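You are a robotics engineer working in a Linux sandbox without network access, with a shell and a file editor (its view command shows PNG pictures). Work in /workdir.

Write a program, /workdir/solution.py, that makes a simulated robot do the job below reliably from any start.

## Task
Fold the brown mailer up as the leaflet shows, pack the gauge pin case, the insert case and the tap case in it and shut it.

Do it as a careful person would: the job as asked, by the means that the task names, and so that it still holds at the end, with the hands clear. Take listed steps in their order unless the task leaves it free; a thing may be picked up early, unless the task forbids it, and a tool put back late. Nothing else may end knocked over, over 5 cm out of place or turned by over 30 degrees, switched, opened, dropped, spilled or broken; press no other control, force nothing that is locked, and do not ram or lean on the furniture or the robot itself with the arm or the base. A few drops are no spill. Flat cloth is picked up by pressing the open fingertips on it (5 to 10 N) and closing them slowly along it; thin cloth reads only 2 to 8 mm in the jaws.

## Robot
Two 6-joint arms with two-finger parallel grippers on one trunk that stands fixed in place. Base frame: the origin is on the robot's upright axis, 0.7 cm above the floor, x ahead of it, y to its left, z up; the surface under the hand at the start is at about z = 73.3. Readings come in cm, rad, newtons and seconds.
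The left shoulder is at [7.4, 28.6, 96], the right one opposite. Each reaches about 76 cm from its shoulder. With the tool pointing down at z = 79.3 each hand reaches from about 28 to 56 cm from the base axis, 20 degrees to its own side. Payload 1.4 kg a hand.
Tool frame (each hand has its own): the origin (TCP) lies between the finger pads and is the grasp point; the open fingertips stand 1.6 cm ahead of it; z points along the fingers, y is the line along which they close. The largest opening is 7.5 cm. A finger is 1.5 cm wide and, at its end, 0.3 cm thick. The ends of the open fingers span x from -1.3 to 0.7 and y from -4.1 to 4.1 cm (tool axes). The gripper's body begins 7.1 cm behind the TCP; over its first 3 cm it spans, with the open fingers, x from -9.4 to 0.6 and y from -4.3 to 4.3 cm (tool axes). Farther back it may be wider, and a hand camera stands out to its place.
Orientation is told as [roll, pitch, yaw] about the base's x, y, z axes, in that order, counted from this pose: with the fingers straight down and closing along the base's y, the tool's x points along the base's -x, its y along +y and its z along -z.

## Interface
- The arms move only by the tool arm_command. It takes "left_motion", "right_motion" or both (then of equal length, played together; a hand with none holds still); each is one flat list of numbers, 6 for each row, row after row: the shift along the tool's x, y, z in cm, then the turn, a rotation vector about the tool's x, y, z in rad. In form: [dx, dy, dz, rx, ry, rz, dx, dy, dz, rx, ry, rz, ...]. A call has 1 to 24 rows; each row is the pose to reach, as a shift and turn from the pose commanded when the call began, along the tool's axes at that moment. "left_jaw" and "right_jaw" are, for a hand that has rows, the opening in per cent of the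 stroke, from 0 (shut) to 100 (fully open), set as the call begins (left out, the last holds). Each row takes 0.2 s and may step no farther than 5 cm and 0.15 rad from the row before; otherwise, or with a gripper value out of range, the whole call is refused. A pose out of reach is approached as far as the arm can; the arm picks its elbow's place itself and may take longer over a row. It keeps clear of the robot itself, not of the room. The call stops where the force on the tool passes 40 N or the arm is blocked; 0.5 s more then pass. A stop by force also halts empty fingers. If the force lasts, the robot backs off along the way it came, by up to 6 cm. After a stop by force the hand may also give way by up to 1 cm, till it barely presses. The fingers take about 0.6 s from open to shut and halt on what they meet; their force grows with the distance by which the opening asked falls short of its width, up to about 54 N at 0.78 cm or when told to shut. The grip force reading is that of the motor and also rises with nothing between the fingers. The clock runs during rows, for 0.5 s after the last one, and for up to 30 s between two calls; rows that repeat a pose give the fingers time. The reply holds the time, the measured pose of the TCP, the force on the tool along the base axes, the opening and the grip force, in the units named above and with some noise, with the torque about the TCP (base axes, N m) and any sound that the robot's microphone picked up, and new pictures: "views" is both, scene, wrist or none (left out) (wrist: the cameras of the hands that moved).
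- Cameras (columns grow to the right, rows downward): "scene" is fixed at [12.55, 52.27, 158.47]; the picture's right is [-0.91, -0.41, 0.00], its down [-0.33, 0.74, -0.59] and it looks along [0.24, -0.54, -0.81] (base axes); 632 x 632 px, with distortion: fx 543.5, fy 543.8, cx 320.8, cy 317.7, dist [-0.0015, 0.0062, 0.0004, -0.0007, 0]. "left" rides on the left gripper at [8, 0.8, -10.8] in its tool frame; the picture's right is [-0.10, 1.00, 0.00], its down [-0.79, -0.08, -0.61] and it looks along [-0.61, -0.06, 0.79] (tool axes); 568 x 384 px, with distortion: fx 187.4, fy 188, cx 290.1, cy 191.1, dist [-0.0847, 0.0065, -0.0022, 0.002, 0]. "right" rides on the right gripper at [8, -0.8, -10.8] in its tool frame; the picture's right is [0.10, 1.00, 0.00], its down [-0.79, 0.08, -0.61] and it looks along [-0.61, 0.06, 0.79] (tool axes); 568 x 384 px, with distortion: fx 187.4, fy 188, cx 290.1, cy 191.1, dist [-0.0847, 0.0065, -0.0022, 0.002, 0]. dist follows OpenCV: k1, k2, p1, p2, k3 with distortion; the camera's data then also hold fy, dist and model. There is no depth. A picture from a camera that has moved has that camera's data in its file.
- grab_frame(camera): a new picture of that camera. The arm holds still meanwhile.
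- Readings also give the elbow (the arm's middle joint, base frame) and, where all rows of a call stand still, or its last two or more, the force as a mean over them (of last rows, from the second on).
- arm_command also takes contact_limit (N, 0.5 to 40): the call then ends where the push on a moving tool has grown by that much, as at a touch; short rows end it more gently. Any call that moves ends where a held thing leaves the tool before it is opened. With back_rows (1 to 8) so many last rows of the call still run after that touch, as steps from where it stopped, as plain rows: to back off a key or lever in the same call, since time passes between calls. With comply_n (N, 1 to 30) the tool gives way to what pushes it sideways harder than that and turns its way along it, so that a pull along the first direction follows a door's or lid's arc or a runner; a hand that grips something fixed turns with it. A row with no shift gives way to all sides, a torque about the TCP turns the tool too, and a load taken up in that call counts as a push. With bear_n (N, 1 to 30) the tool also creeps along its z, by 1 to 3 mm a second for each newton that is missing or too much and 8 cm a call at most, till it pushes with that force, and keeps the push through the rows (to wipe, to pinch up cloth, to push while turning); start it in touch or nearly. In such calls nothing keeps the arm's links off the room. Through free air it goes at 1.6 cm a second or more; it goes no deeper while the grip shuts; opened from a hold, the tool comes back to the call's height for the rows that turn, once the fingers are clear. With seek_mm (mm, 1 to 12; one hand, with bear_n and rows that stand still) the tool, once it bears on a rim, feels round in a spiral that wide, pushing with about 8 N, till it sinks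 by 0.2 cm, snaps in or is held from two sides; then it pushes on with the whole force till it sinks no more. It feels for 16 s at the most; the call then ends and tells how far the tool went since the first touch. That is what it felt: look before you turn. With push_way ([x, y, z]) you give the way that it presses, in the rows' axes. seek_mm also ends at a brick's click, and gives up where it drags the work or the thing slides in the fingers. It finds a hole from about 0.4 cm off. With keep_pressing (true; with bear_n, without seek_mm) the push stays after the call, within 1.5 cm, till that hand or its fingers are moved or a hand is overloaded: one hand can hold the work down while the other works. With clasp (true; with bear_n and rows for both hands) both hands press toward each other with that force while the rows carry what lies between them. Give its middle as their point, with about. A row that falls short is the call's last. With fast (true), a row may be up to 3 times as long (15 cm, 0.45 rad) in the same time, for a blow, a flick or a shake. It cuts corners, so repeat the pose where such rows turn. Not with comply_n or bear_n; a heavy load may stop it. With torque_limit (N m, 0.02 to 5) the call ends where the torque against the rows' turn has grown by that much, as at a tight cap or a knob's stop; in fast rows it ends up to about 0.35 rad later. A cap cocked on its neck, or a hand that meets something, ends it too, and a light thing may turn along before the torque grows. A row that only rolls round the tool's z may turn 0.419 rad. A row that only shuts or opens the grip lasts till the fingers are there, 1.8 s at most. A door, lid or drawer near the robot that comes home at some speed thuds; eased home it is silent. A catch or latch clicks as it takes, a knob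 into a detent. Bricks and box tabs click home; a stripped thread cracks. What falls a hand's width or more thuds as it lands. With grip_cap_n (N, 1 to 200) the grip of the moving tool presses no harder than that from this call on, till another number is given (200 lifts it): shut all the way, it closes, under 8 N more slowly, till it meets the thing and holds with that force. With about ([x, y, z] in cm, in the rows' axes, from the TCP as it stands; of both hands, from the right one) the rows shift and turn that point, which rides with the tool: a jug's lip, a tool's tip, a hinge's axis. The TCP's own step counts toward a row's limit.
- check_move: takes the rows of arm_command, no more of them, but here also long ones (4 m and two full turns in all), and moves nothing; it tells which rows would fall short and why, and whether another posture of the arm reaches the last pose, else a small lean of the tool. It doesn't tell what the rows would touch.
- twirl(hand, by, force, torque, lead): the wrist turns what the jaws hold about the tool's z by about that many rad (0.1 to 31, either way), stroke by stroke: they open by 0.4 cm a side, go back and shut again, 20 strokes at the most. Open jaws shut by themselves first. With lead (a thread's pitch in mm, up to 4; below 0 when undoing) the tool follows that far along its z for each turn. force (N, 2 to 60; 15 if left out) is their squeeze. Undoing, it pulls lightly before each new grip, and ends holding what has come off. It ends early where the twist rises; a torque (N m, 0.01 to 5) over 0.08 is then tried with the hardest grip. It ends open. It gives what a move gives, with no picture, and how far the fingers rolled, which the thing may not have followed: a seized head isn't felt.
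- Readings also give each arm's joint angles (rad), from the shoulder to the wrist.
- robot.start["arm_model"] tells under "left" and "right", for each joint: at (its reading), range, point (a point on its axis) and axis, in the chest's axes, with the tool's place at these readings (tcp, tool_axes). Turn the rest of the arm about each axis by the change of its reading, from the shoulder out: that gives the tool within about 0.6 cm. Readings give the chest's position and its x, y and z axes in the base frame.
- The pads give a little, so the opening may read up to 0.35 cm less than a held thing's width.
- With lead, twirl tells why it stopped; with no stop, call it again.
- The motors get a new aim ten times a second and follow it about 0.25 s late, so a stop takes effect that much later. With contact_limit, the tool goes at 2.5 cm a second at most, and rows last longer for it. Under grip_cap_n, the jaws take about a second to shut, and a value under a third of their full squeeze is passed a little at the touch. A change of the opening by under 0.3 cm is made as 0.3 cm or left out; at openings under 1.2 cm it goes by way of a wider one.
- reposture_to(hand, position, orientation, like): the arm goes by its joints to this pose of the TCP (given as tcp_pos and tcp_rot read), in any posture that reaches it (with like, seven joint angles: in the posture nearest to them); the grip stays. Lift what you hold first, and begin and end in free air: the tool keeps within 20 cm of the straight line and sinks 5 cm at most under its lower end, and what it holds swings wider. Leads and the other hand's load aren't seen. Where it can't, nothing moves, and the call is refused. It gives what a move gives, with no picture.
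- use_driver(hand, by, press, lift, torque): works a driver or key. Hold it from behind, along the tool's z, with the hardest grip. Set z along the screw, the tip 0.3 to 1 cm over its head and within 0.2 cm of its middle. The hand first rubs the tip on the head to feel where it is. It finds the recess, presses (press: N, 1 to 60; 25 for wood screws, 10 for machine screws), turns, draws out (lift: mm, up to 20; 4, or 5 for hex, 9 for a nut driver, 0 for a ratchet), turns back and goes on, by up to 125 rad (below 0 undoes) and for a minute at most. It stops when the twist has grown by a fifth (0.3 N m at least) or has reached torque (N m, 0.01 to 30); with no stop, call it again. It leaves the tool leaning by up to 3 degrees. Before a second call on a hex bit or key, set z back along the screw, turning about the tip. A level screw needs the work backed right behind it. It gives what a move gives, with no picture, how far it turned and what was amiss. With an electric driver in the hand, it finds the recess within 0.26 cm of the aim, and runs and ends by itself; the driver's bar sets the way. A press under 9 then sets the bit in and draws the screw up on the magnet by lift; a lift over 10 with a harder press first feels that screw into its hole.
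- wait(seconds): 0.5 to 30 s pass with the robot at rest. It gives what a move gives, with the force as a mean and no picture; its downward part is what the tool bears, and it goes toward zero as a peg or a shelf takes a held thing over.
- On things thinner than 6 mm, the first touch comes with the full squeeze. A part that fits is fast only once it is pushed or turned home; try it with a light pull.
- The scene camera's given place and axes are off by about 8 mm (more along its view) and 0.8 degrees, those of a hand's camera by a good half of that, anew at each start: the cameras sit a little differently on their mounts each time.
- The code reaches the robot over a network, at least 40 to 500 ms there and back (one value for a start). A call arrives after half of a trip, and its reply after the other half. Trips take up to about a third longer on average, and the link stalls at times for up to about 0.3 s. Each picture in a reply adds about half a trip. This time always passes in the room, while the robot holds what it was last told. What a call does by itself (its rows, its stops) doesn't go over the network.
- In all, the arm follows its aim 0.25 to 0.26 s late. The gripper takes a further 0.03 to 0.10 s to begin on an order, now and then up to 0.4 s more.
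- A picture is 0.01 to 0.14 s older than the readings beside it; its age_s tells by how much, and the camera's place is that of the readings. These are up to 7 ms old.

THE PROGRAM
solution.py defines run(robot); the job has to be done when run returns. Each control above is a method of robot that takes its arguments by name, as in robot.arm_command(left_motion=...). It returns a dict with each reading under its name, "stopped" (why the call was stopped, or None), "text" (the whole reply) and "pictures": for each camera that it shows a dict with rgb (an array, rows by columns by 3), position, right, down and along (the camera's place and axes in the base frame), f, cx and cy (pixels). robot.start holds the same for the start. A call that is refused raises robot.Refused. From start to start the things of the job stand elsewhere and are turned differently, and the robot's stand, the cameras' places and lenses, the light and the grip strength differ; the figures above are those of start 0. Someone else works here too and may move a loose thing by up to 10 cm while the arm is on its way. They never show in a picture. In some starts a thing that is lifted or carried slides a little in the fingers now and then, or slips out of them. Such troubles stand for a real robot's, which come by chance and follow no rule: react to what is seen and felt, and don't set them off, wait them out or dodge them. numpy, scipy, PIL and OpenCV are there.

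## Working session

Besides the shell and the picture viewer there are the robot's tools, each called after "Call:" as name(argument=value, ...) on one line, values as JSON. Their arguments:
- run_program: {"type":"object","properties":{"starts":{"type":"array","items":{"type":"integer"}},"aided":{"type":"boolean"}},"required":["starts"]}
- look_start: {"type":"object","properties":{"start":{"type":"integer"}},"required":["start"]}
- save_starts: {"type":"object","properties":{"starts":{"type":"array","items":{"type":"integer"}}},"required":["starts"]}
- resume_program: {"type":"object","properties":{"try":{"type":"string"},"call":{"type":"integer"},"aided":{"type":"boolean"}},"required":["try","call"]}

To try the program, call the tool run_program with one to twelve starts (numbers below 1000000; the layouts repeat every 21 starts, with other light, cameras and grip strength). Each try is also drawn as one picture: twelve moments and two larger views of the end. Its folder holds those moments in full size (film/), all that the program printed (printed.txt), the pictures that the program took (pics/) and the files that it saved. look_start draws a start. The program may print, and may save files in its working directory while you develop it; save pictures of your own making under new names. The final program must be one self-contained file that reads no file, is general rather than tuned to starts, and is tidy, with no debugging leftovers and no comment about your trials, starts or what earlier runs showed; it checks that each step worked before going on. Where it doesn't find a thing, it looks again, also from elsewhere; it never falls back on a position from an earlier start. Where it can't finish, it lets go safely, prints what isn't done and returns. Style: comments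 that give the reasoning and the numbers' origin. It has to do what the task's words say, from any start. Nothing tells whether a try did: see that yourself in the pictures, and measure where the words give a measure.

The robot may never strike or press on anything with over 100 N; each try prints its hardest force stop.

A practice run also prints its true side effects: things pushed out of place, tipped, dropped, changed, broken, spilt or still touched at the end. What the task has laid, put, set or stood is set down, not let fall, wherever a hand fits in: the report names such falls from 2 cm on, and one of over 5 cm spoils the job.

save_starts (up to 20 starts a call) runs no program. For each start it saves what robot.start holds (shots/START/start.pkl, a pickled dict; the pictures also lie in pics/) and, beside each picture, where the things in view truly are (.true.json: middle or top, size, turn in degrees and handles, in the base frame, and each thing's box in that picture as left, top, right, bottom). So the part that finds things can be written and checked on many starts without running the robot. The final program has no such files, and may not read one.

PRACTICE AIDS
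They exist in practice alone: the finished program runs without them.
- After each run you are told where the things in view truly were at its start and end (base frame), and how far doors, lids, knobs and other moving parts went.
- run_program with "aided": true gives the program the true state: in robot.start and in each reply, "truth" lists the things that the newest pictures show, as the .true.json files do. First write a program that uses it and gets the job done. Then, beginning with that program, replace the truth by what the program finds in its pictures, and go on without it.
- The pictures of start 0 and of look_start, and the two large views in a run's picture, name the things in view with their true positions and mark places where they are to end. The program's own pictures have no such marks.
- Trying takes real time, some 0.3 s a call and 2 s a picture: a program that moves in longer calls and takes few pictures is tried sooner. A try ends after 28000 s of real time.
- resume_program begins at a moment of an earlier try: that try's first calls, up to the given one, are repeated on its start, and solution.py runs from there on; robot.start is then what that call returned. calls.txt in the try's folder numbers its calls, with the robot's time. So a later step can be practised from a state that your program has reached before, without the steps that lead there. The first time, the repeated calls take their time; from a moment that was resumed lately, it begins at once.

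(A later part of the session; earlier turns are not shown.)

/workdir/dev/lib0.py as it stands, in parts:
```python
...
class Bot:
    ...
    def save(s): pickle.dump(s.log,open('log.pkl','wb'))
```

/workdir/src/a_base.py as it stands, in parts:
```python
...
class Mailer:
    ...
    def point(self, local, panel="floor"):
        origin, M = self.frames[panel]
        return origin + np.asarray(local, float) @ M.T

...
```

View /tmp/ends073.png

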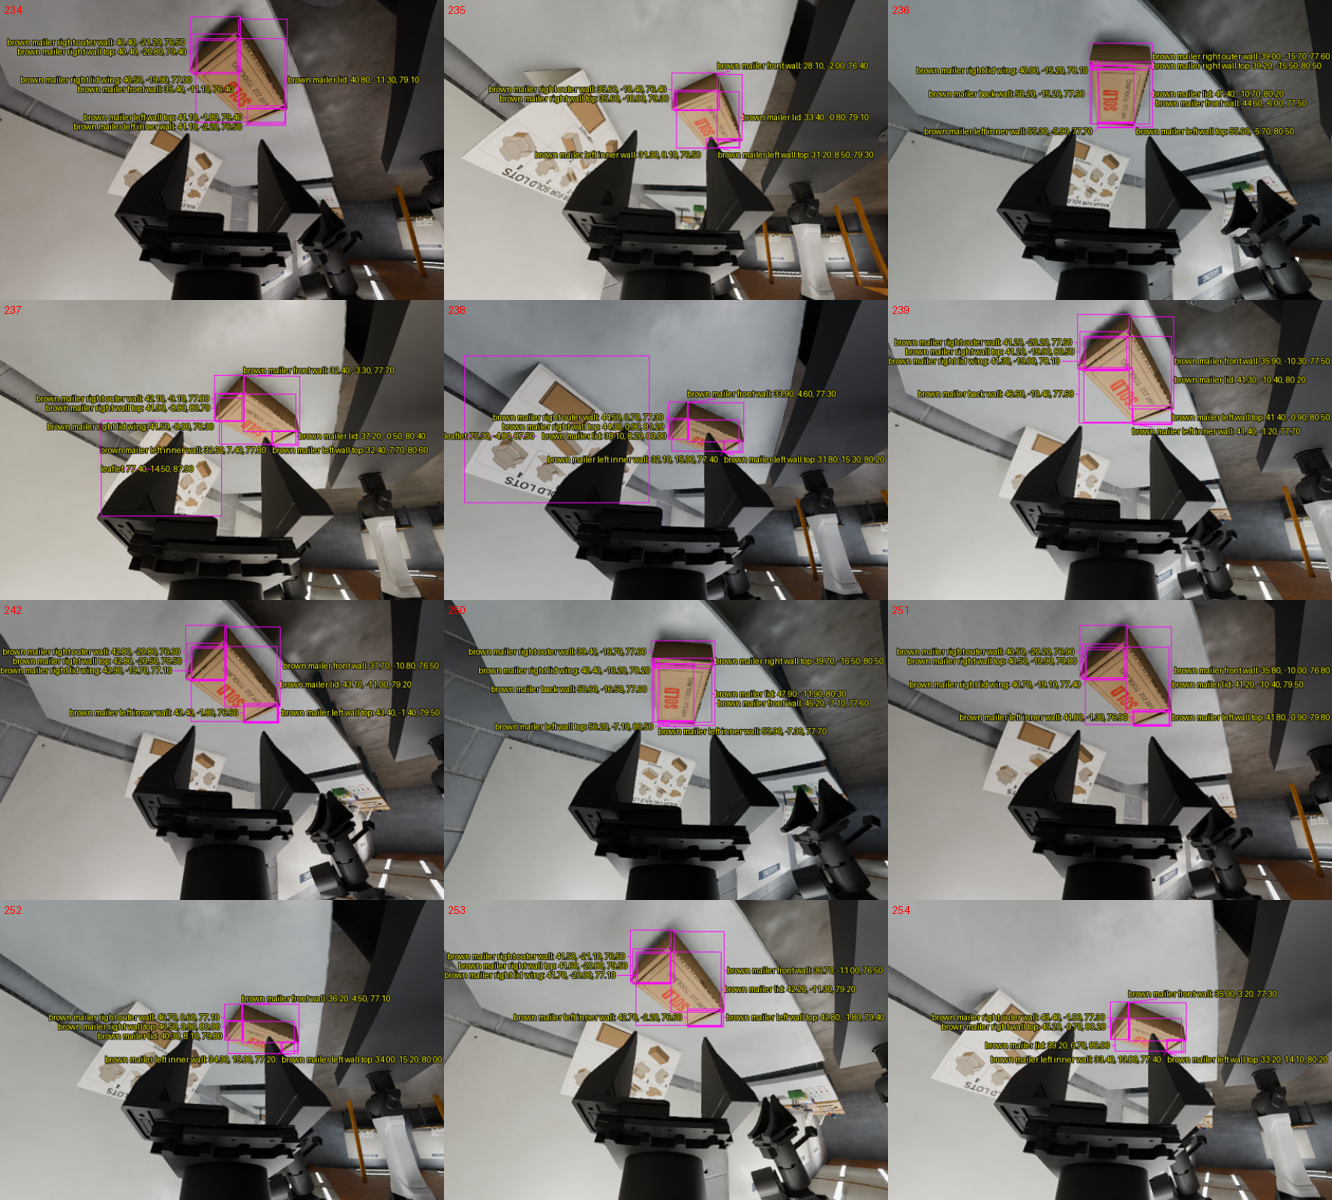

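```bash
cd /workdir; python3 - <<'E'
from PIL import Image, ImageDraw
import glob,os
for s,lim in ((235,230),(251,150)):
    fs=sorted(glob.glob(f'runs/073_start{s}/pics/*_scene.png'),key=lambda f:int(os.path.basename(f).split('_')[0]))
    fs=[f for f in fs if int(os.path.basename(f).split('_')[0])<=lim][:16]
    W=380
    M=Image.new('RGB',(W*4,W*((len(fs)+3)//4)))
    for i,f in enumerate(fs):
        im=Image.open(f).convert('RGB').crop((200,100,560,460)).resize((W,W))
        ImageDraw.Draw(im).text((4,4),os.path.basename(f),fill=(255,0,0))
        M.paste(im,((i%4)*W,(i//4)*W))
    M.save(f'/tmp/early{s}.png')
E
grep -n "def move" -A45 solution.py | head -110; grep -n "^def job" -A45 solution.py
```

```text
565:    def moved_to(self, side, q):
566-        """The drift is forgotten over about a radian of joint travel."""
567-        keep = np.exp(-norm(q - self.posture.get(side, q)))
568-        at = self.AT[side + "_drift"]
569-        self.posture[side] = q
570-        self.x[at] *= keep
571-        self.P[at, :] *= keep
572-        self.P[:, at] *= keep
573-        self.P[at, at] += (1 - keep ** 2) * self.DRIFT ** 2
574-
575-    def aim(self, view):
576-        """Puts a view's camera where it is believed to be. Returns the state's entries that move
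577-        it, and for each the twist (turn, shift of the origin) that it gives the camera."""
578-        p, R = self.given[view.name]
579-        if view.name in SIDE:
580-            arm = chain(view.name, view.q + self.offset(view.name))
581-            error, pivot, M = self.part(view.name + "_mount"), arm.p, arm.R
582-            view.p = pivot + M @ turn(error[3:]) @ (p + error[:3])
583-        else:
584-            error, M = self.part("scene"), np.eye(3)
585-            view.p = pivot = p + error[:3]
586-        view.R = M @ turn(error[3:]) @ R
587-        twists = np.r_[np.c_[np.zeros((3, 3)), M.T], np.c_[M.T, np.cross(pivot, M.T)]]
588-        if view.name not in SIDE:
589-            return self.AT["scene"], twists
590-        joints = np.c_[arm.axes, np.cross(arm.points, arm.axes)]
591-        return np.concatenate([self.AT[view.name + k] for k in ("_offset", "_drift", "_mount")]), \
592-            np.r_[joints, joints, twists]
593-
594-    def view(self, name, picture, spheres):
595-        view = View(name, picture, self.grey.get(name))
596-        view.q = self.posture.get(name)
597-        self.aim(view)
598-        view.mask_out(spheres, self.bench)
599-        return view
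600-
601-    def find_fingertips(self, view, opening):
602-        """The open fingertips, a known way apart, show where the camera sits on its hand."""
603-        self.aim(view)
604-        arm = chain(view.name, view.q + self.offset(view.name))
605-        found, scores = zip(*(fingertip_pixel(view, arm, opening, sign) for sign in (1, -1)))
606-        if min(scores) < 0.8:
607-            return None
608-        corners = arm.p + vec((0.55, opening / 2 + 0.07, 0), (0.55, -opening / 2 - 0.07, 0)) @ arm.R.T
609-        off_ray = [np.eye(3) - np.outer(ray, ray) for ray in view.rays(np.array(found))]
610-        camera = np.linalg.solve(sum(off_ray), sum(M @ corner for M, corner in zip(off_ray, corners)))
--
859:    def move(self, paths, speed=5.0, jaws=None, **options):
860-        """Takes hands along straight lines through their lists of poses, in step, at so many
861-        cm/s (a radian counts as 14 cm). jaws gives openings in cm. False if the robot stopped."""
862-        jaws = jaws or {}
863-        legs = max(len(path) for path in paths.values())
864-        aims = {side: [self.arms[side].told] for side in paths}
865-        for leg in range(legs):
866-            ends = {side: (self.arms[side].goal, path[min(leg, len(path) - 1)]) for side, path in paths.items()}
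867-            length = max(max(apart(a, b)[0] + 0.3 * norm(a.push - b.push), 14 * apart(a, b)[1])
868-                         for a, b in ends.values())
869-            count = int(length / (0.2 * speed)) + 1
870-            for share in np.arange(1, count + 1) / count:
871-                steps = {side: (aims[side][-1], self.arms[side].aim_for(between(a, b, share), self.tracker.offset(side)))
872-                         for side, (a, b) in ends.items()}
873-                # A row may step 5 cm and 0.15 rad at most.
874-                parts = int(max(max(apart(a, b)[0] / 4.5, apart(a, b)[1] / 0.135) for a, b in steps.values())) + 1
875-                for side, (a, b) in steps.items():
876-                    aims[side] += [between(a, b, k / parts) for k in range(1, parts + 1)]
877-        aims = {side: rows[1:] for side, rows in aims.items()}
878-        while any(aims.values()):
879-            # Rotation vectors get ambiguous near half a turn, so a call turns by 2 rad at most.
880-            count = min([24] + [k for side, rows in aims.items() for k, row in enumerate(rows[:24])
881-                                if apart(self.arms[side].told, row)[1] > 2])
882-            if not self.send({side: rows[:count] for side, rows in aims.items()}, jaws, options):
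883-                return False
884-            aims, jaws = {side: rows[count:] for side, rows in aims.items()}, {}
885-        return True
886-
887-    def send(self, aims, jaws, options):
888-        call = {side + "_jaw": float(np.clip(100 * opening / STROKE, 0, 100)) for side, opening in jaws.items()}
889-        for side, rows in aims.items():
890-            p, R = self.arms[side].told[:2]
891-            call[side + "_motion"] = [float(v) for row in rows for v in np.r_[
892-                (row.p - TIP * row.R[:, 2] - p + TIP * R[:, 2]) @ R, turn_of(R.T @ row.R)]]
893-        try:
894-            self.take(self.robot.arm_command(**call, **options))
895-        except self.robot.Refused as refusal:
896-            raise Trouble(f"a move was refused: {refusal}") from refusal
897-        # A row that falls short ends the call, and the robot counts on from as far as it got.
898-        short = re.search(r"(\w+) hand out of reach.*?row (\d+)(?:.*?short by ([\d.]+) cm)?", self.reply["text"])
899-        for side, rows in aims.items():
900-            arm = self.arms[side]
901-            before, arm.told = [arm.told, *rows[:short and int(short[2])]][-2:]
902-            if short and short[1] == side:
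903-                missing = float(short[3] or 99) + 0.01
904-                arm.told = between(arm.told, before, missing / max(apart(arm.told, before)[0], missing))
2514:def job():
2515-    """The steps in the leaflet's order. The cases go in before the lid's flaps bar the way."""
2516-    def crease(name, least, work, low=-20):
2517-        return Step("fold the " + name, folded_to(name, least), work, [anywhere(name, low, 110)])
2518-
2519-    yield Step("find the mailer", lambda cell: cell.surveyed, survey, [])
2520-    for name in CASES:
2521-        yield Step("find the " + name, lambda cell, name=name: name in cell.cases, partial(seek_case, name=name), [])
2522-    yield Step("pry the front wall up", folded_to("front wall", PRIED), pry, [anywhere("front wall", 0, 60)])
2523-    yield crease("front wall", 74, partial(fold_wall, wall="front", options=front_ways()), 0)
2524-    yield Step("fold the back wall", folded_to("back wall", 74), raise_back_wall,
2525-               [anywhere("front wall", 30, 100), anywhere("back wall", 0, 110)])
2526-    for side, wall in itertools.product(SIDE, ("front", "back")):
2527-        yield crease(f"{side} {wall} ear", 68, partial(fold_ear, side=side, wall=wall))
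2528-    for side in SIDE:
2529-        yield Step(f"lock the {side} side wall", folded_to(side + " outer wall", 80), partial(fold_side, side=side), [side_states(side)])
2530-    for name in [*SLOTS] * 2:   # a later case may shift an earlier one
2531-        yield Step("pack the " + name, partial(is_packed, name=name), partial(pack, name=name), [])
2532-    for side in SIDE:
2533-        yield crease(side + " lid wing", 86, partial(fold_wing, side=side))
2534-    yield crease(TUCK, 48, fold_tuck)
2535-    yield Step("shut the lid", folded_to("lid", 85), shut_lid, [LID_STATES])
2536-
2537-
2538-def seek_case(cell, name):
2539-    """Looks over the bench from one place after another, and last behind the mailer's walls, till a case is seen."""
2540-    for x, y, swing in ((48, 28, 10), (48, 46, -20), (66, 15, 20), (40, 0, 35), (30, 40, -45)):
2541-        for side in sorted(SIDE, key=lambda side: -SIDE[side] * cell.cases.get(name, cell.mailer).p[1]):
2542-            try:
2543-                cell.travel(side, watching(cell, side, vec(x, SIDE[side] * y, 0), swing))
2544-            except Trouble:
2545-                continue
2546-            if find_case(cell, cell.views(side), name):
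2547-                return
2548-    if cell.mailer.angles["front wall"] < 70:
2549-        raise Trouble(f"the {name} is nowhere to be seen")
2550-    inspect(cell, name)
2551-
2552-
2553-def find_cases(cell, views):
2554-    for name in CASES:
2555-        if name not in cell.inside and not find_case(cell, views, name):
2556-            seek_case(cell, name)
2557-
2558-
2559-def clear_hands(cell):
```

View /tmp/early235.png

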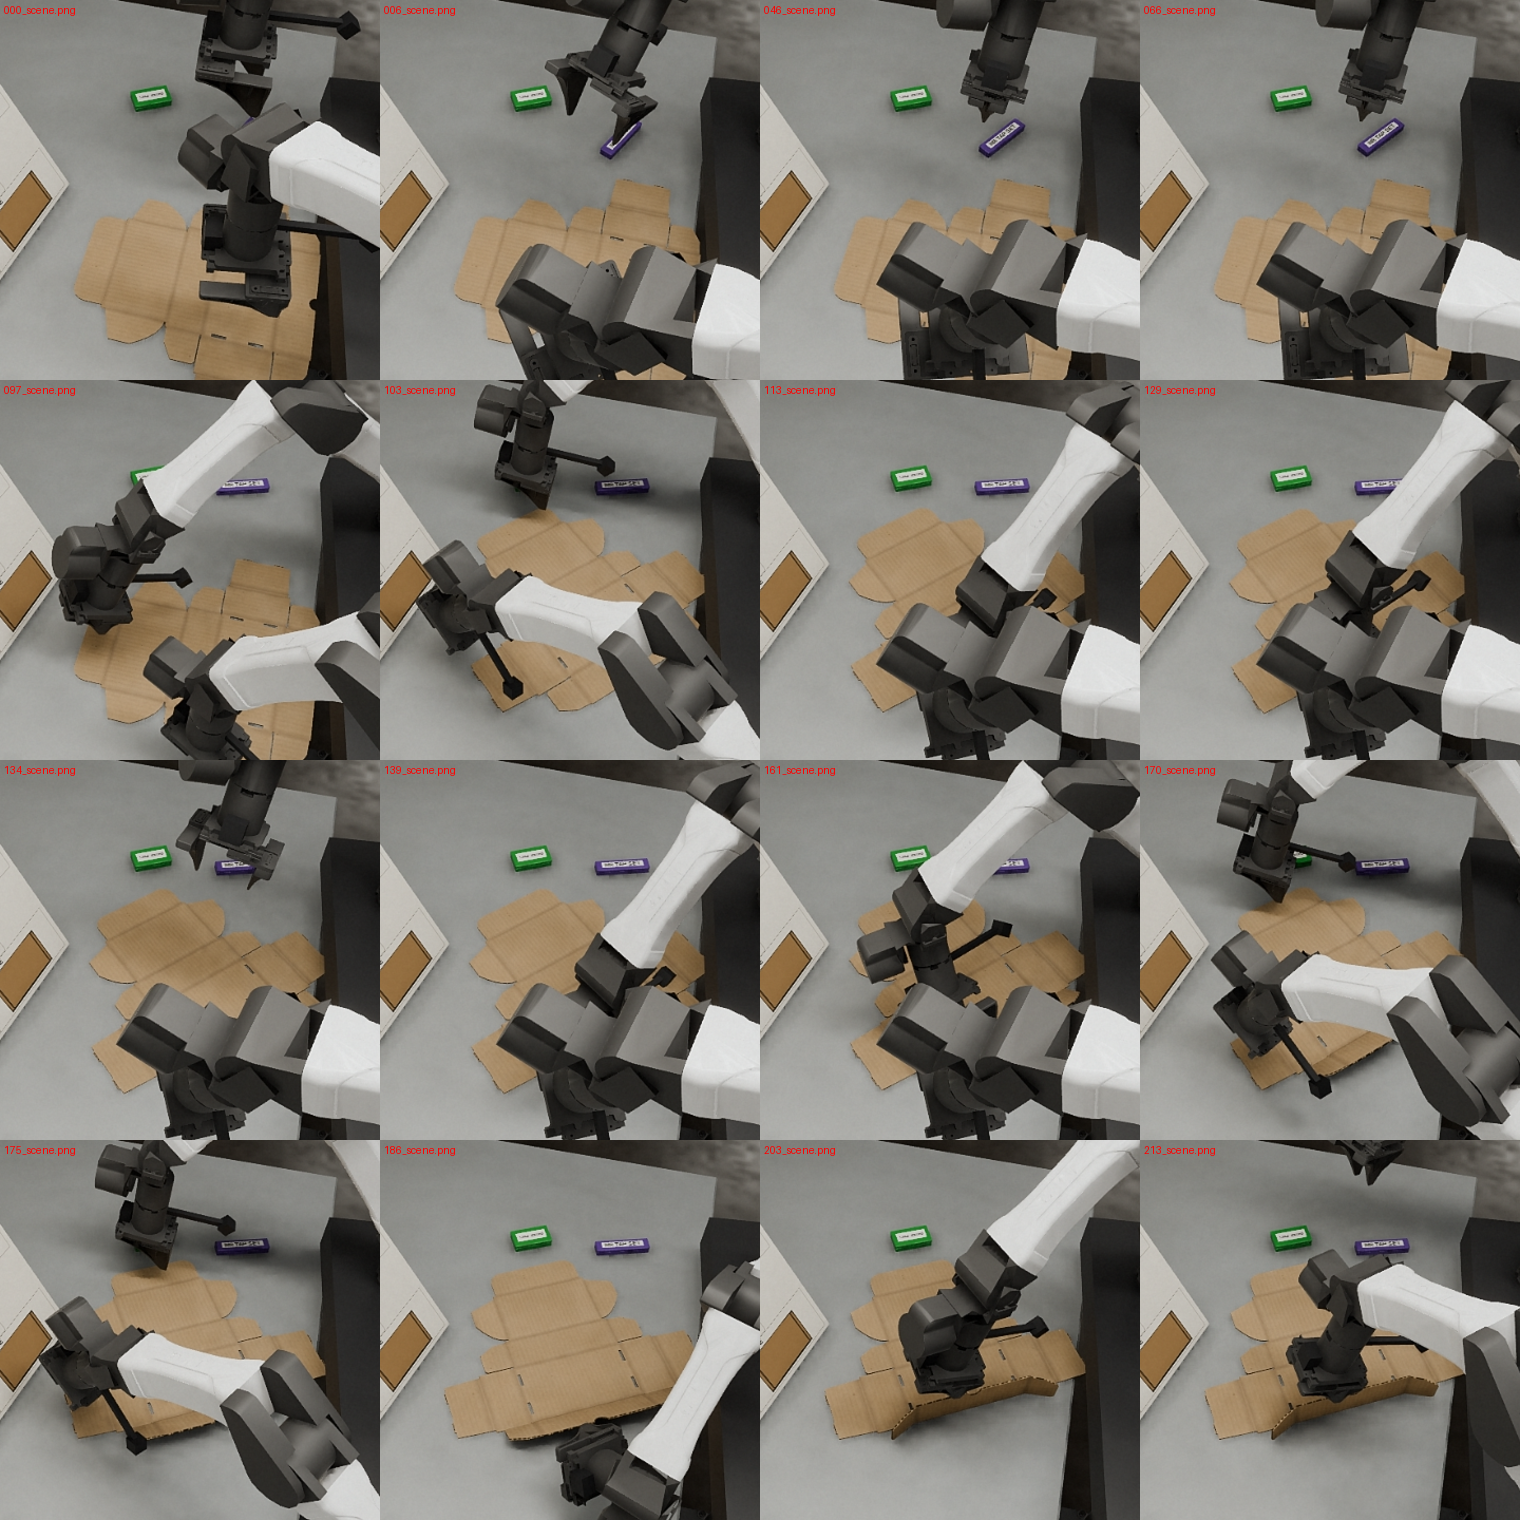

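View /tmp/early251.png

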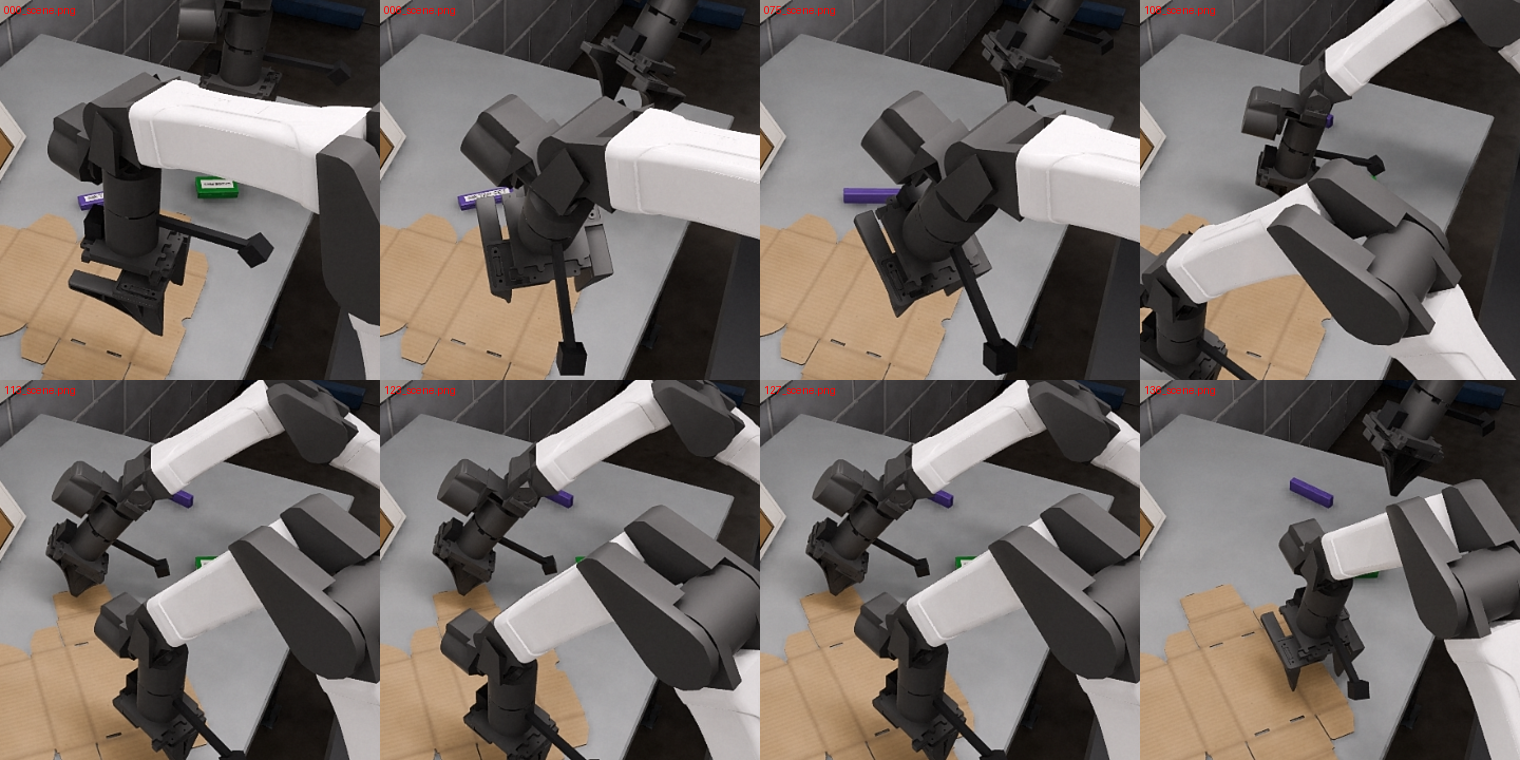

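```bash
cd /workdir; sed -n 904,912p solution.py; grep -n "stopped on its way\|stopped" solution.py; grep -n "^def \|^class " solution.py | sed -n 45,140p
```

```text
                arm.told = between(arm.told, before, missing / max(apart(arm.told, before)[0], missing))
            if self.reply["stopped"]:
                arm.told = arm.reading
            if short or self.reply["stopped"]:
                arm.goal, arm.loaded = self.pose(side), arm.q
        return not (short or self.reply["stopped"])

    def grip(self, side, opening, **options):
        """Sets the jaws and gives them a second."""
861:        cm/s (a radian counts as 14 cm). jaws gives openings in cm. False if the robot stopped."""
905:            if self.reply["stopped"]:
907:            if short or self.reply["stopped"]:
909:        return not (short or self.reply["stopped"])
1016:                raise Trouble(f"the {side} hand was stopped on its way")
1441:        raise Trouble(f"the {side} hand was stopped")
1983:                raise Trouble(f"the {side} hand was stopped")
1105:def case_beads(name, case):
1112:def in_box(mailer, point):
1116:def note_case(cell, name, case):
1125:def sighting(cell, view, name, level):
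1141:def fit_case(name, sightings, near, known):
1170:def find_case(cell, views, name):
1187:def survey(cell):
1227:def anywhere(crease, low, high):
1231:def look(cell, *doubts, shift=0.4):
1267:def ways(make, sides=SIDE, **choices):
1272:def sided_ways(make, side, **choices):
1276:def stacked(keys):
1280:def ease(cell, side, p, R):
1291:def swept(side, keys):
1297:def margin(cell, side, keys, first=FINGER_BEADS):
1308:def holding(keys):
1313:def working(keys):
1317:def joint_margin(cell, side, keys):
1329:def ranked(cell, options, mailer):
1335:def will_do(cell, options, mailer):
1339:def carried_to(mailer, places, points):
1345:def ease_at(cell, side, keys, places):
1353:def outline_beads(mailer, places):
1358:def standing_room(cell, mailer, places):
1368:def arrange(cell, *strokes):
1402:def watching(cell, side, target, swing):
1410:def stand_by(cell, side, keys=(), target=None):
1423:def approach(cell, way, flap=None):
1439:def follow(cell, side, keys, speed=4.0, **options):
1444:def withdraw(cell, side, far=3.0, opening=None):
1454:def let_go(cell, side):
1462:def grasp_pose(mailer, grasp, back=0.0, press=0.0, balance=0.0):
1472:def pinch(cell, side):
1478:def riding(pose, panel, before, after):
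1484:def squared(mailer):
1488:def hold_keys(mailer, grasp):
1494:def stands_loose(mailer):
1499:def approach_front(cell, way):
1504:def take_hold(cell, way):
1528:def upright(side, tip, push=(0, 0, 0)):
1535:def drag_keys(side, mailer, places, spot):
1544:def legs_toward(cell, goal):
1560:def plan_drag(cell, goal):
1577:def drag(cell, goal):
1590:def carry_keys(mailer, places, lift, along, slant, camera):
1597:def carry(cell, goal):
1628:def rest_after(angle):
1632:def crease_moment(angle, length):
1637:def expect_rest(cell, folded):
1642:def pry_keys(mailer, along, camera, lean, top=62):
1663:def pry(cell):
1684:def twist_keys(mailer, name, grasp, start, yielding=0, top=154):
1694:def fold_keys(mailer, name, grasp, opening, spare=0.0, yielding=0, least=30):
1706:def front_ways():
1711:def twist(cell, side, wall, keys):
1724:def fold_wall(cell, wall, options):
1737:def tipped(mailer, tilt, lift=0.0, **angles):
1741:def ear_grasp(side):
1746:def back_keys(mailer, side, shift, yielding, tilt, held):
1762:def back_ways():
1771:def hold_up(cell, holder, keys):
1784:def raise_back_wall(cell):
1809:def holds(side):
1815:def hem_keys(mailer, flap, hand, top):
1839:def hem(cell, way, flap):
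1850:def with_hold(keys, mailer, held):
1854:def ear_keys(mailer, side, wall, camera, roll, held):
1871:def ear_ways(side, wall):
1876:def side_fold(side, outer, top, inner):
1883:def side_states(side):
1889:def side_keys(mailer, side, lean, held):
1930:def side_ways(side):
1934:def draw_up_keys(mailer, side, slant, camera, held):
1948:def draw_up_ways(side):
1952:def draw_up_back_wall(cell):
1963:def later_strokes():
1967:def fold_ear(cell, side, wall):
1975:def work_jaws(cell, side, keys, speed=3.0):
1987:def fold_side(cell, side):
2030:def case_key(mailer, name, case, slant, tilt=0.0, lift=0.0, room=0.0):
2038:def case_margin(cell, side, name, keys):
2044:def pick_keys(cell, name, slant, flip, tilt, room):
2049:def pick_margin(cell, name, way):
2057:def pick_ways(cell, name, slants):
2067:def pick_up(cell, name, way):
2095:def lay_down(cell, side, keys):
2111:def must_see(cell, views, name):
2116:def aside_keys(cell, side, name, slant, spare=lambda spheres: 9):
2136:def put_aside(cell, side, keys=None):
2146:def make_room(cell, hands, shapes):
2162:def fetch_keys(cell, name, side, veer, sway, lean, roll):
2173:def fetch_ways(cell, name):
2178:def fetch(cell, name):
2190:def pack_keys(mailer, name, side, yaw, slant):
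2205:def overlook_keys(mailer, height, roll):
2212:def inspect(cell, *names):
```

```bash
cd /workdir; sed -n 2067,2160p solution.py; sed -n 18,90p runs/073_start235/calls.txt | tr '\n' ';'; echo; echo; sed -n 18,100p runs/073_start251/calls.txt | tr '\n' ';'; echo; ls runs/073_start251/pics | grep png | sort -n | head -40 | tr '\n' ' '
python3 - <<'E'
from PIL import Image, ImageDraw
import glob,os
n=lambda f:int(os.path.basename(f).split('_')[0])
fs=[f for f in sorted(glob.glob('runs/073_start235/pics/*_right.png'),key=n) if 28<=n(f)<=90]
fs+=[f for f in sorted(glob.glob('runs/073_start251/pics/*_right.png'),key=n) if 28<=n(f)<=100]
W,H=500,338
M=Image.new('RGB',(W*3,H*((len(fs)+2)//3)))
for i,f in enumerate(fs):
    im=Image.open(f).convert('RGB').resize((W,H))
    ImageDraw.Draw(im).text((4,4),f[14:17]+' '+os.path.basename(f),fill=(255,0,0))
    M.paste(im,((i%3)*W,(i//3)*H))
M.save('/tmp/wr.png')
E
```

```text
def pick_up(cell, name, way):
    side, arm, keys = way.side, cell.arms[way.side], way.make()
    stand_by(cell, OTHER[side], keys)
    for attempt in range(3):
        cell.travel(side, keys[0].pose, keys[0].opening)
        before, boxed = cell.cases[name], name in cell.inside
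        must_see(cell, cell.views() if boxed else cell.views(side), name)
        seen = cell.cases[name]
        cell.cases[name] = Case(seen.p, before.yaw + wrap(2 * (seen.yaw - before.yaw)) / 2)
        keys = way.make()
        if pick_margin(cell, name, way) < 0.5:
            raise Trouble(f"the {name} does not lie as it did")
        if norm(seen.p - before.p) < 2:
            break
    follow(cell, side, keys[:2], 6)
    cell.settle(side)
    follow(cell, side, keys[2:])
    width = cell.grip(side, 0, grip_cap_n=CASE_GRIP)
    cell.inside.pop(name, None)
    if abs(CASES[name].size[1:] - width).min() > 0.45:   # it may be lying on its side
        cell.move({side: [keys[2].pose] * 3 + [keys[0].pose]}, jaws={side: keys[0].opening})
        raise Trouble(f"the {side} hand has missed the {name}")
    spheres = cell.obstacles.pop(name)
    arm.load = np.c_[(spheres[:, :3] - keys[2].pose.p) @ keys[2].pose.R, spheres[:, 3]]
    arm.case = (name, way.make.keywords["slant"])
    follow(cell, side, keys[:1] if boxed else keys[1:2])


def lay_down(cell, side, keys):
    """Follows the keys, opens the jaws where the keys do, and leaves by the rest."""
    arm, held = cell.arms[side], [key for key in keys if key.opening == keys[0].opening]
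    name, above = arm.case[0], arm.goal
    follow(cell, side, held[:-1], 3)
    if cell.pose(side).p[2] > arm.goal.p[2] + 2.5:
        cell.move({side: [above]})
        raise Trouble(f"the {name} has come down on something")
    cell.settle(side, within=0.3)
    follow(cell, side, held[-1:], 3)
    cell.grip(side, keys[-1].opening)
    cell.cases[name] = cell.cases[name]._replace(p=vec(*held[-1].pose.p[:2], cell.bench.z))
    arm.load, arm.case = np.zeros((0, 4)), None
    follow(cell, side, keys[len(held):])


def must_see(cell, views, name):
    if not find_case(cell, views, name):
        raise Trouble(f"the {name} is not to be seen")


def aside_keys(cell, side, name, slant, spare=lambda spheres: 9):
    """Keys that lay a case on the bench where it can be taken up for packing: near by, but far out
    to the side, and with room to spare. None if there is no such spot."""
    spots = [vec(x, SIDE[side] * y, cell.bench.z) for x in range(22, 60, 3) for y in range(17, 58, 4)]
    spots.sort(key=lambda spot: norm(spot - cell.cases[name].p) - 2 * min(abs(spot[1]), 45))
    clear = cv2.erode(np.uint8(cell.free), np.ones((7, 7)))
    others = np.vstack([spheres for other, spheres in cell.obstacles.items() if other != name])
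    for gap, spot, veer in itertools.product((4, 2), spots, (0, 0.8, -0.8)):
        case = Case(spot, veer + np.arctan2(SIDE[side] * SHOULDER[1] - spot[1], SHOULDER[0] - spot[0]))
        spheres = case_beads(name, case)
        if (clear[tuple(np.int32(spheres[:, :2] - PLAN[0, 0]).T)].all()
                and min(gap_between(spheres, others), card_gap(spheres, cell.mailer), spare(spheres) + 2) > gap):
            key = partial(case_key, cell.mailer, name, case)
            keys = [key(slant, lift=CARRY_HEIGHT), key(slant), key(slant, lift=7, room=2)]
            again = [key(SLOTS[name].slants[0], lift=lift, room=2.6) for lift in (7, 0)]
            if case_margin(cell, side, name, keys + again) > 1.5:
                return keys
    return None


def put_aside(cell, side, keys=None):
    name, slant = cell.arms[side].case
    keys = keys or aside_keys(cell, side, name, slant)
    if not keys:
        raise Trouble(f"there is no room for the {name}")
    cell.travel(side, keys[0].pose)
    lay_down(cell, side, keys)
    must_see(cell, cell.views(side), name)


def make_room(cell, hands, shapes):
    """Puts a case aside if it lies in the way of hands or of the mailer. True if one was moved."""
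    def spare(spheres):
        return min([gap_between(spheres, hand) - 1.2 for hand in hands] + [card_gap(spheres, shape) - 2 for shape in shapes])

    for name in CASES:
        if name in cell.obstacles and name not in cell.inside and spare(cell.obstacles[name]) < 0:
            for way in pick_ways(cell, name, ANY_SLANTS)[:1]:
                keys = aside_keys(cell, way.side, name, way.make.keywords["slant"], spare)
                if keys:
                    pick_up(cell, name, way)
                    put_aside(cell, way.side, keys)
                    return True
    return False

18 35.6 s arm_command;19 38.3 s arm_command;20 38.5 s grab_frame;21 38.8 s grab_frame;22 46.5 s arm_command;23 51.1 s arm_command;24 51.3 s grab_frame;25 53.0 s arm_command;26 54.0 s arm_command;27 55.1 s arm_command;28 56.3 s arm_command;29 58.0 s arm_command;30 61.3 s arm_command;31 63.0 s arm_command;32 64.2 s arm_command;33 65.7 s arm_command;34 70.2 s arm_command;35 70.3 s grab_frame;36 70.7 s grab_frame;37 71.0 s grab_frame;38 77.9 s arm_command;39 78.1 s grab_frame;40 79.8 s arm_command;41 80.9 s arm_command;42 82.0 s arm_command;43 83.1 s arm_command;44 84.1 s arm_command;45 85.8 s arm_command;46 89.1 s arm_command;47 90.8 s arm_command;48 92.4 s arm_command;49 93.9 s arm_command;50 98.5 s arm_command;51 98.8 s grab_frame;52 99.0 s grab_frame;53 99.4 s grab_frame;54 106.3 s arm_command;55 106.5 s grab_frame;56 108.2 s arm_command;57 109.4 s arm_command;58 110.5 s arm_command;59 111.6 s arm_command;60 112.7 s arm_command;61 114.4 s arm_command;62 118.1 s arm_command;63 119.9 s arm_command;64 122.0 s arm_command;65 123.5 s arm_command;66 124.8 s arm_command;67 126.8 s arm_command;68 128.5 s arm_command;69 131.0 s arm_command;70 131.2 s grab_frame;71 136.6 s arm_command;72 137.9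 s arm_command;73 143.6 s arm_command;74 145.1 s arm_command;75 146.4 s arm_command;76 146.6 s grab_frame;77 146.9 s grab_frame;78 147.2 s grab_frame;79 153.0 s arm_command;80 157.4 s arm_command;81 157.6 s grab_frame;82 157.9 s grab_frame;83 158.2 s grab_frame;84 159.8 s arm_command;85 165.3 s arm_command;86 166.3 s arm_command;87 167.7 s arm_command;88 171.6 s arm_command;89 172.9 s arm_command;90 173.1 s grab_frame;

18 34.3 s arm_command;19 36.9 s arm_command;20 37.3 s grab_frame;21 37.6 s grab_frame;22 45.0 s arm_command;23 49.9 s arm_command;24 50.1 s grab_frame;25 51.8 s arm_command;26 52.9 s arm_command;27 54.1 s arm_command;28 55.2 s arm_command;29 56.3 s arm_command;30 58.0 s arm_command;31 60.3 s arm_command;32 62.0 s arm_command;33 63.0 s arm_command;34 66.7 s arm_command;35 68.0 s arm_command;36 69.1 s arm_command;37 70.2 s arm_command;38 71.2 s arm_command;39 72.4 s arm_command;40 74.3 s arm_command;41 76.0 s arm_command;42 78.5 s arm_command;43 78.7 s grab_frame;44 85.4 s arm_command;45 90.0 s arm_command;46 90.2 s grab_frame;47 91.9 s arm_command;48 93.0 s arm_command;49 94.1 s arm_command;50 95.8 s arm_command;51 99.1 s arm_command;52 100.8 s arm_command;53 102.0 s arm_command;54 103.6 s arm_command;55 105.1 s arm_command;56 109.7 s arm_command;57 109.9 s grab_frame;58 110.3 s grab_frame;59 110.6 s grab_frame;60 118.7 s arm_command;61 119.6 s arm_command;62 119.8 s grab_frame;63 121.5 s arm_command;64 122.8 s arm_command;65 123.9 s arm_command;66 125.0 s arm_command;67 126.2 s arm_command;68 127.8 s arm_command;69 132.0 s arm_command;70 133.7 s arm_command;71 134.8 s arm_command;72 137.3 s arm_command;73 138.7 s arm_command;74 139.6 s arm_command;75 141.4 s arm_command;76 143.2 s arm_command;77 145.7 s arm_command;78 145.9 s grab_frame;79 152.0 s arm_command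;80 153.3 s arm_command;81 154.4 s arm_command;82 158.2 s arm_command;83 159.6 s arm_command;84 159.7 s grab_frame;85 160.0 s grab_frame;86 160.4 s grab_frame;87 166.1 s arm_command;88 168.1 s arm_command;89 168.2 s grab_frame;90 168.6 s grab_frame;91 168.9 s grab_frame;92 172.2 s arm_command;93 173.6 s arm_command;94 174.9 s arm_command;95 176.1 s arm_command;96 177.2 s arm_command;97 178.5 s arm_command;98 178.7 s grab_frame;99 179.0 s grab_frame;100 179.3 s grab_frame;
000_left.png 000_right.png 000_scene.png 004_left.png 005_right.png 006_scene.png 010_left.png 011_right.png 015_left.png 016_right.png 020_left.png 021_right.png 025_left.png 026_right.png 030_left.png 055_left.png 059_right.png 073_left.png 074_right.png 075_scene.png 079_right.png 098_right.png 105_left.png 106_right.png 108_scene.png 111_left.png 112_right.png 113_scene.png 121_left.png 122_right.png 123_scene.png 125_left.png 126_right.png 127_scene.png 134_left.png 135_right.png 136_scene.png 155_left.png 156_right.png 157_scene.png 
```

View /tmp/wr.png

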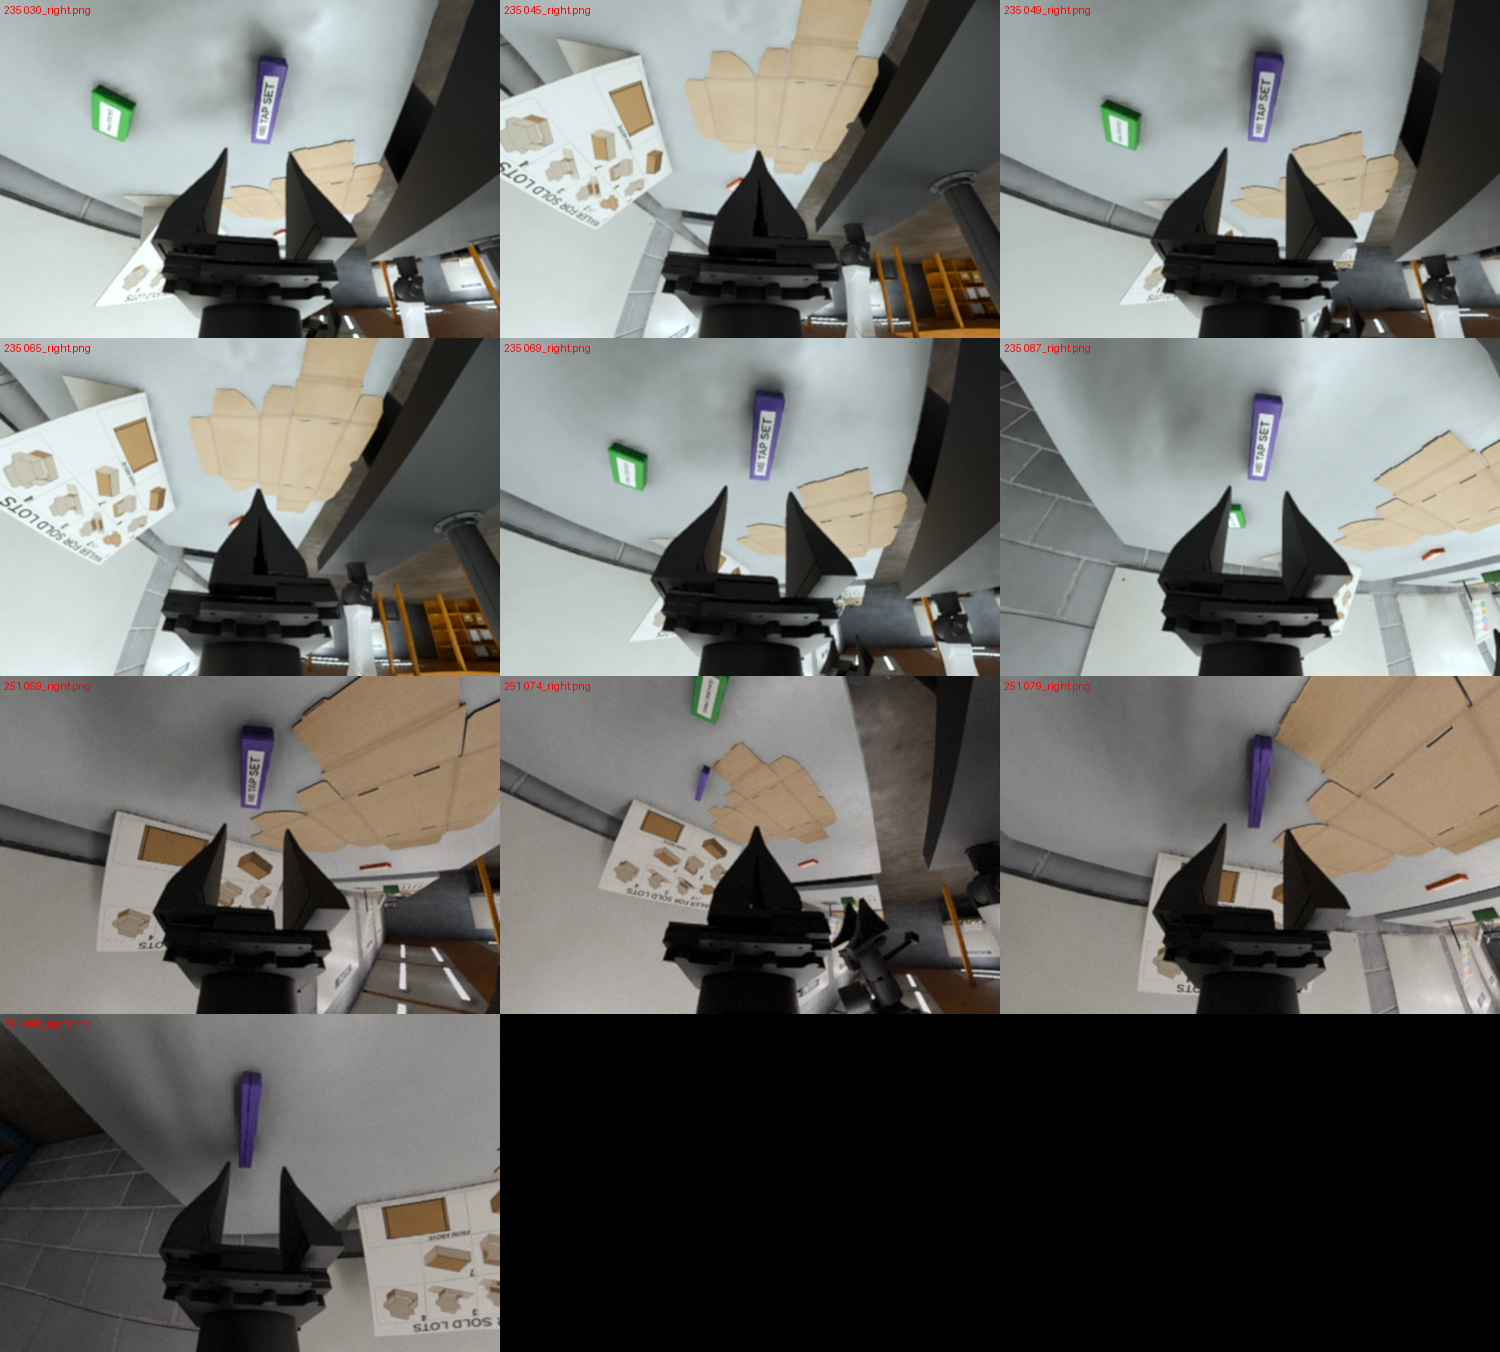

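```bash
cd /workdir; python3 - <<'E'
from PIL import Image, ImageDraw
import glob,os,cv2,numpy as np
n=lambda f:int(os.path.basename(f).split('_')[0])
ds=sorted(glob.glob('runs/073_start*'))
W=380
M=Image.new('RGB',(W*4,W*3))
for i,d in enumerate(ds):
    fs=sorted(glob.glob(d+'/pics/*.png'),key=n)
    last=n(fs[-1]); best=[]
    for f in fs:
        if n(f)<last-190: continue
        im=cv2.imread(f); h=cv2.cvtColor(im,cv2.COLOR_BGR2HSV).astype(int)
        g=(abs(h[...,0]-65)<15)&(h[...,1]>120)&(h[...,2]>30)
        p=(abs(h[...,0]-130)<14)&(h[...,1]>90)&(h[...,2]>25)
        best.append((min(g.sum(),p.sum()),f,g|p))
    s,f,m=max(best,key=lambda b:b[0])
    y,x=[int(np.median(a)) for a in np.nonzero(m)]
    r=60 if 'scene' in f else 110
    im=Image.open(f).convert('RGB').crop((x-r,y-r,x+r,y+r)).resize((W,W),Image.LANCZOS).point(lambda v:int(255*(v/255)**0.7))
    ImageDraw.Draw(im).text((4,4),f'{d[-3:]} {os.path.basename(f)} of {last}',fill=(255,0,0))
    M.paste(im,((i%4)*W,(i//4)*W))
M.save('/tmp/in073.png')
E
```

```text
(no output)
```

View /tmp/in073.png

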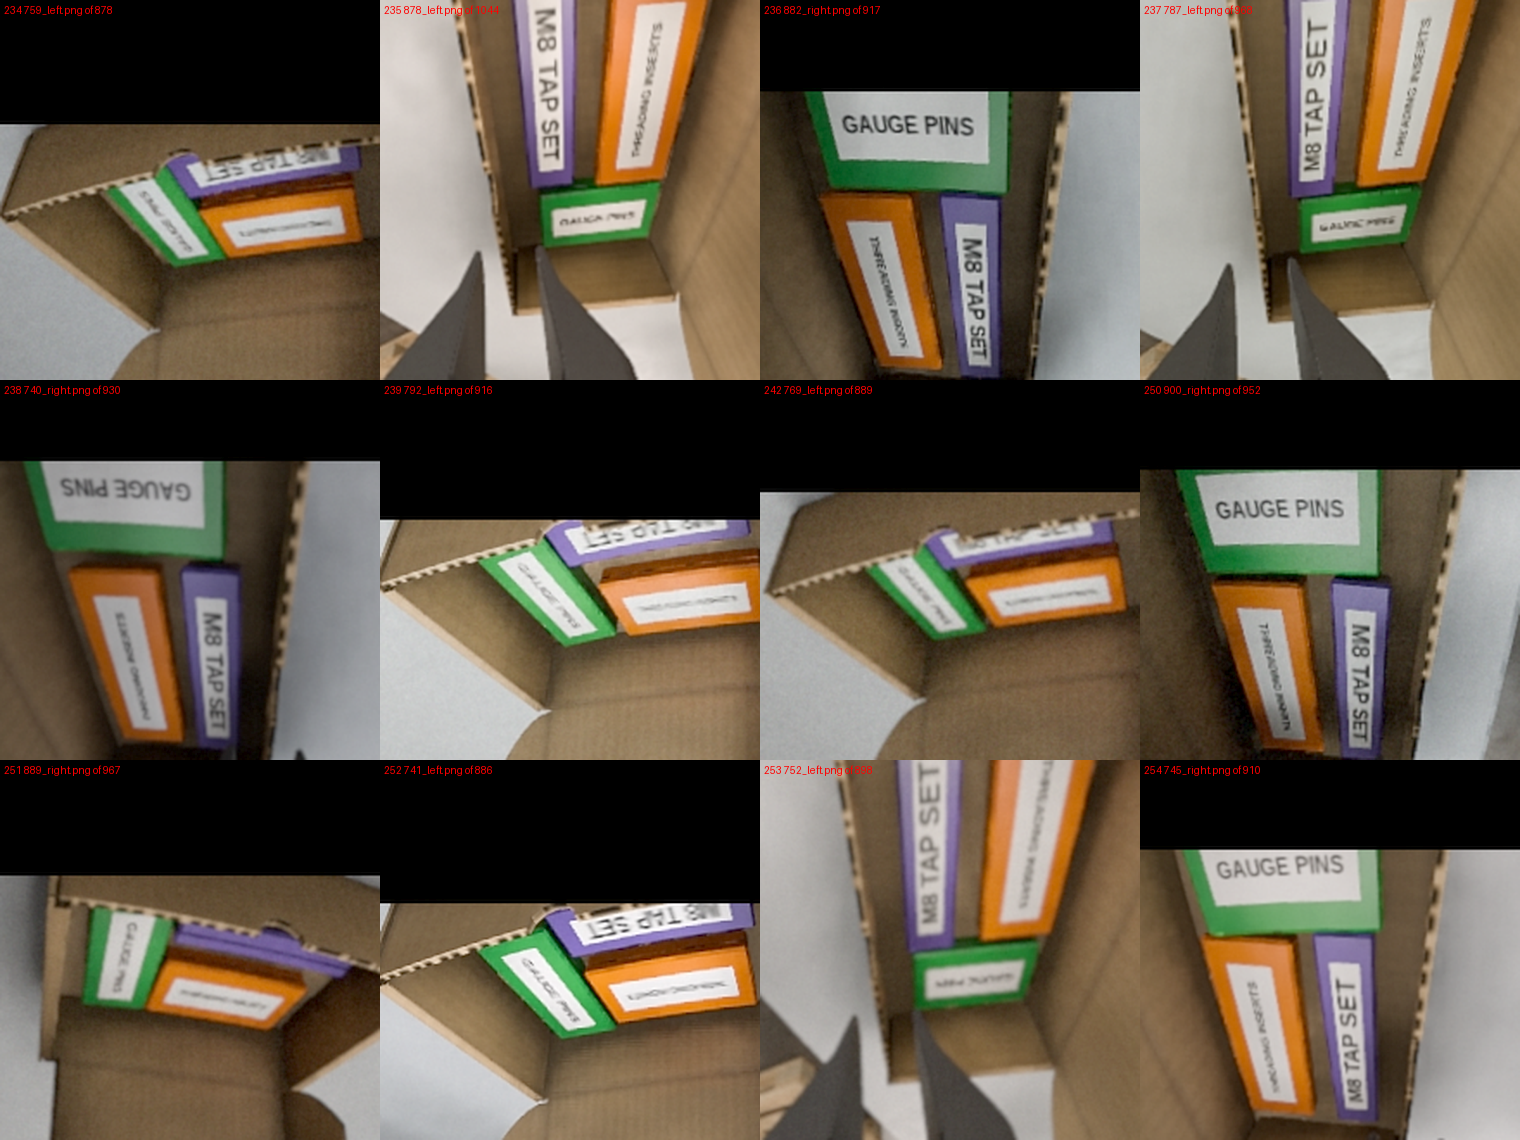

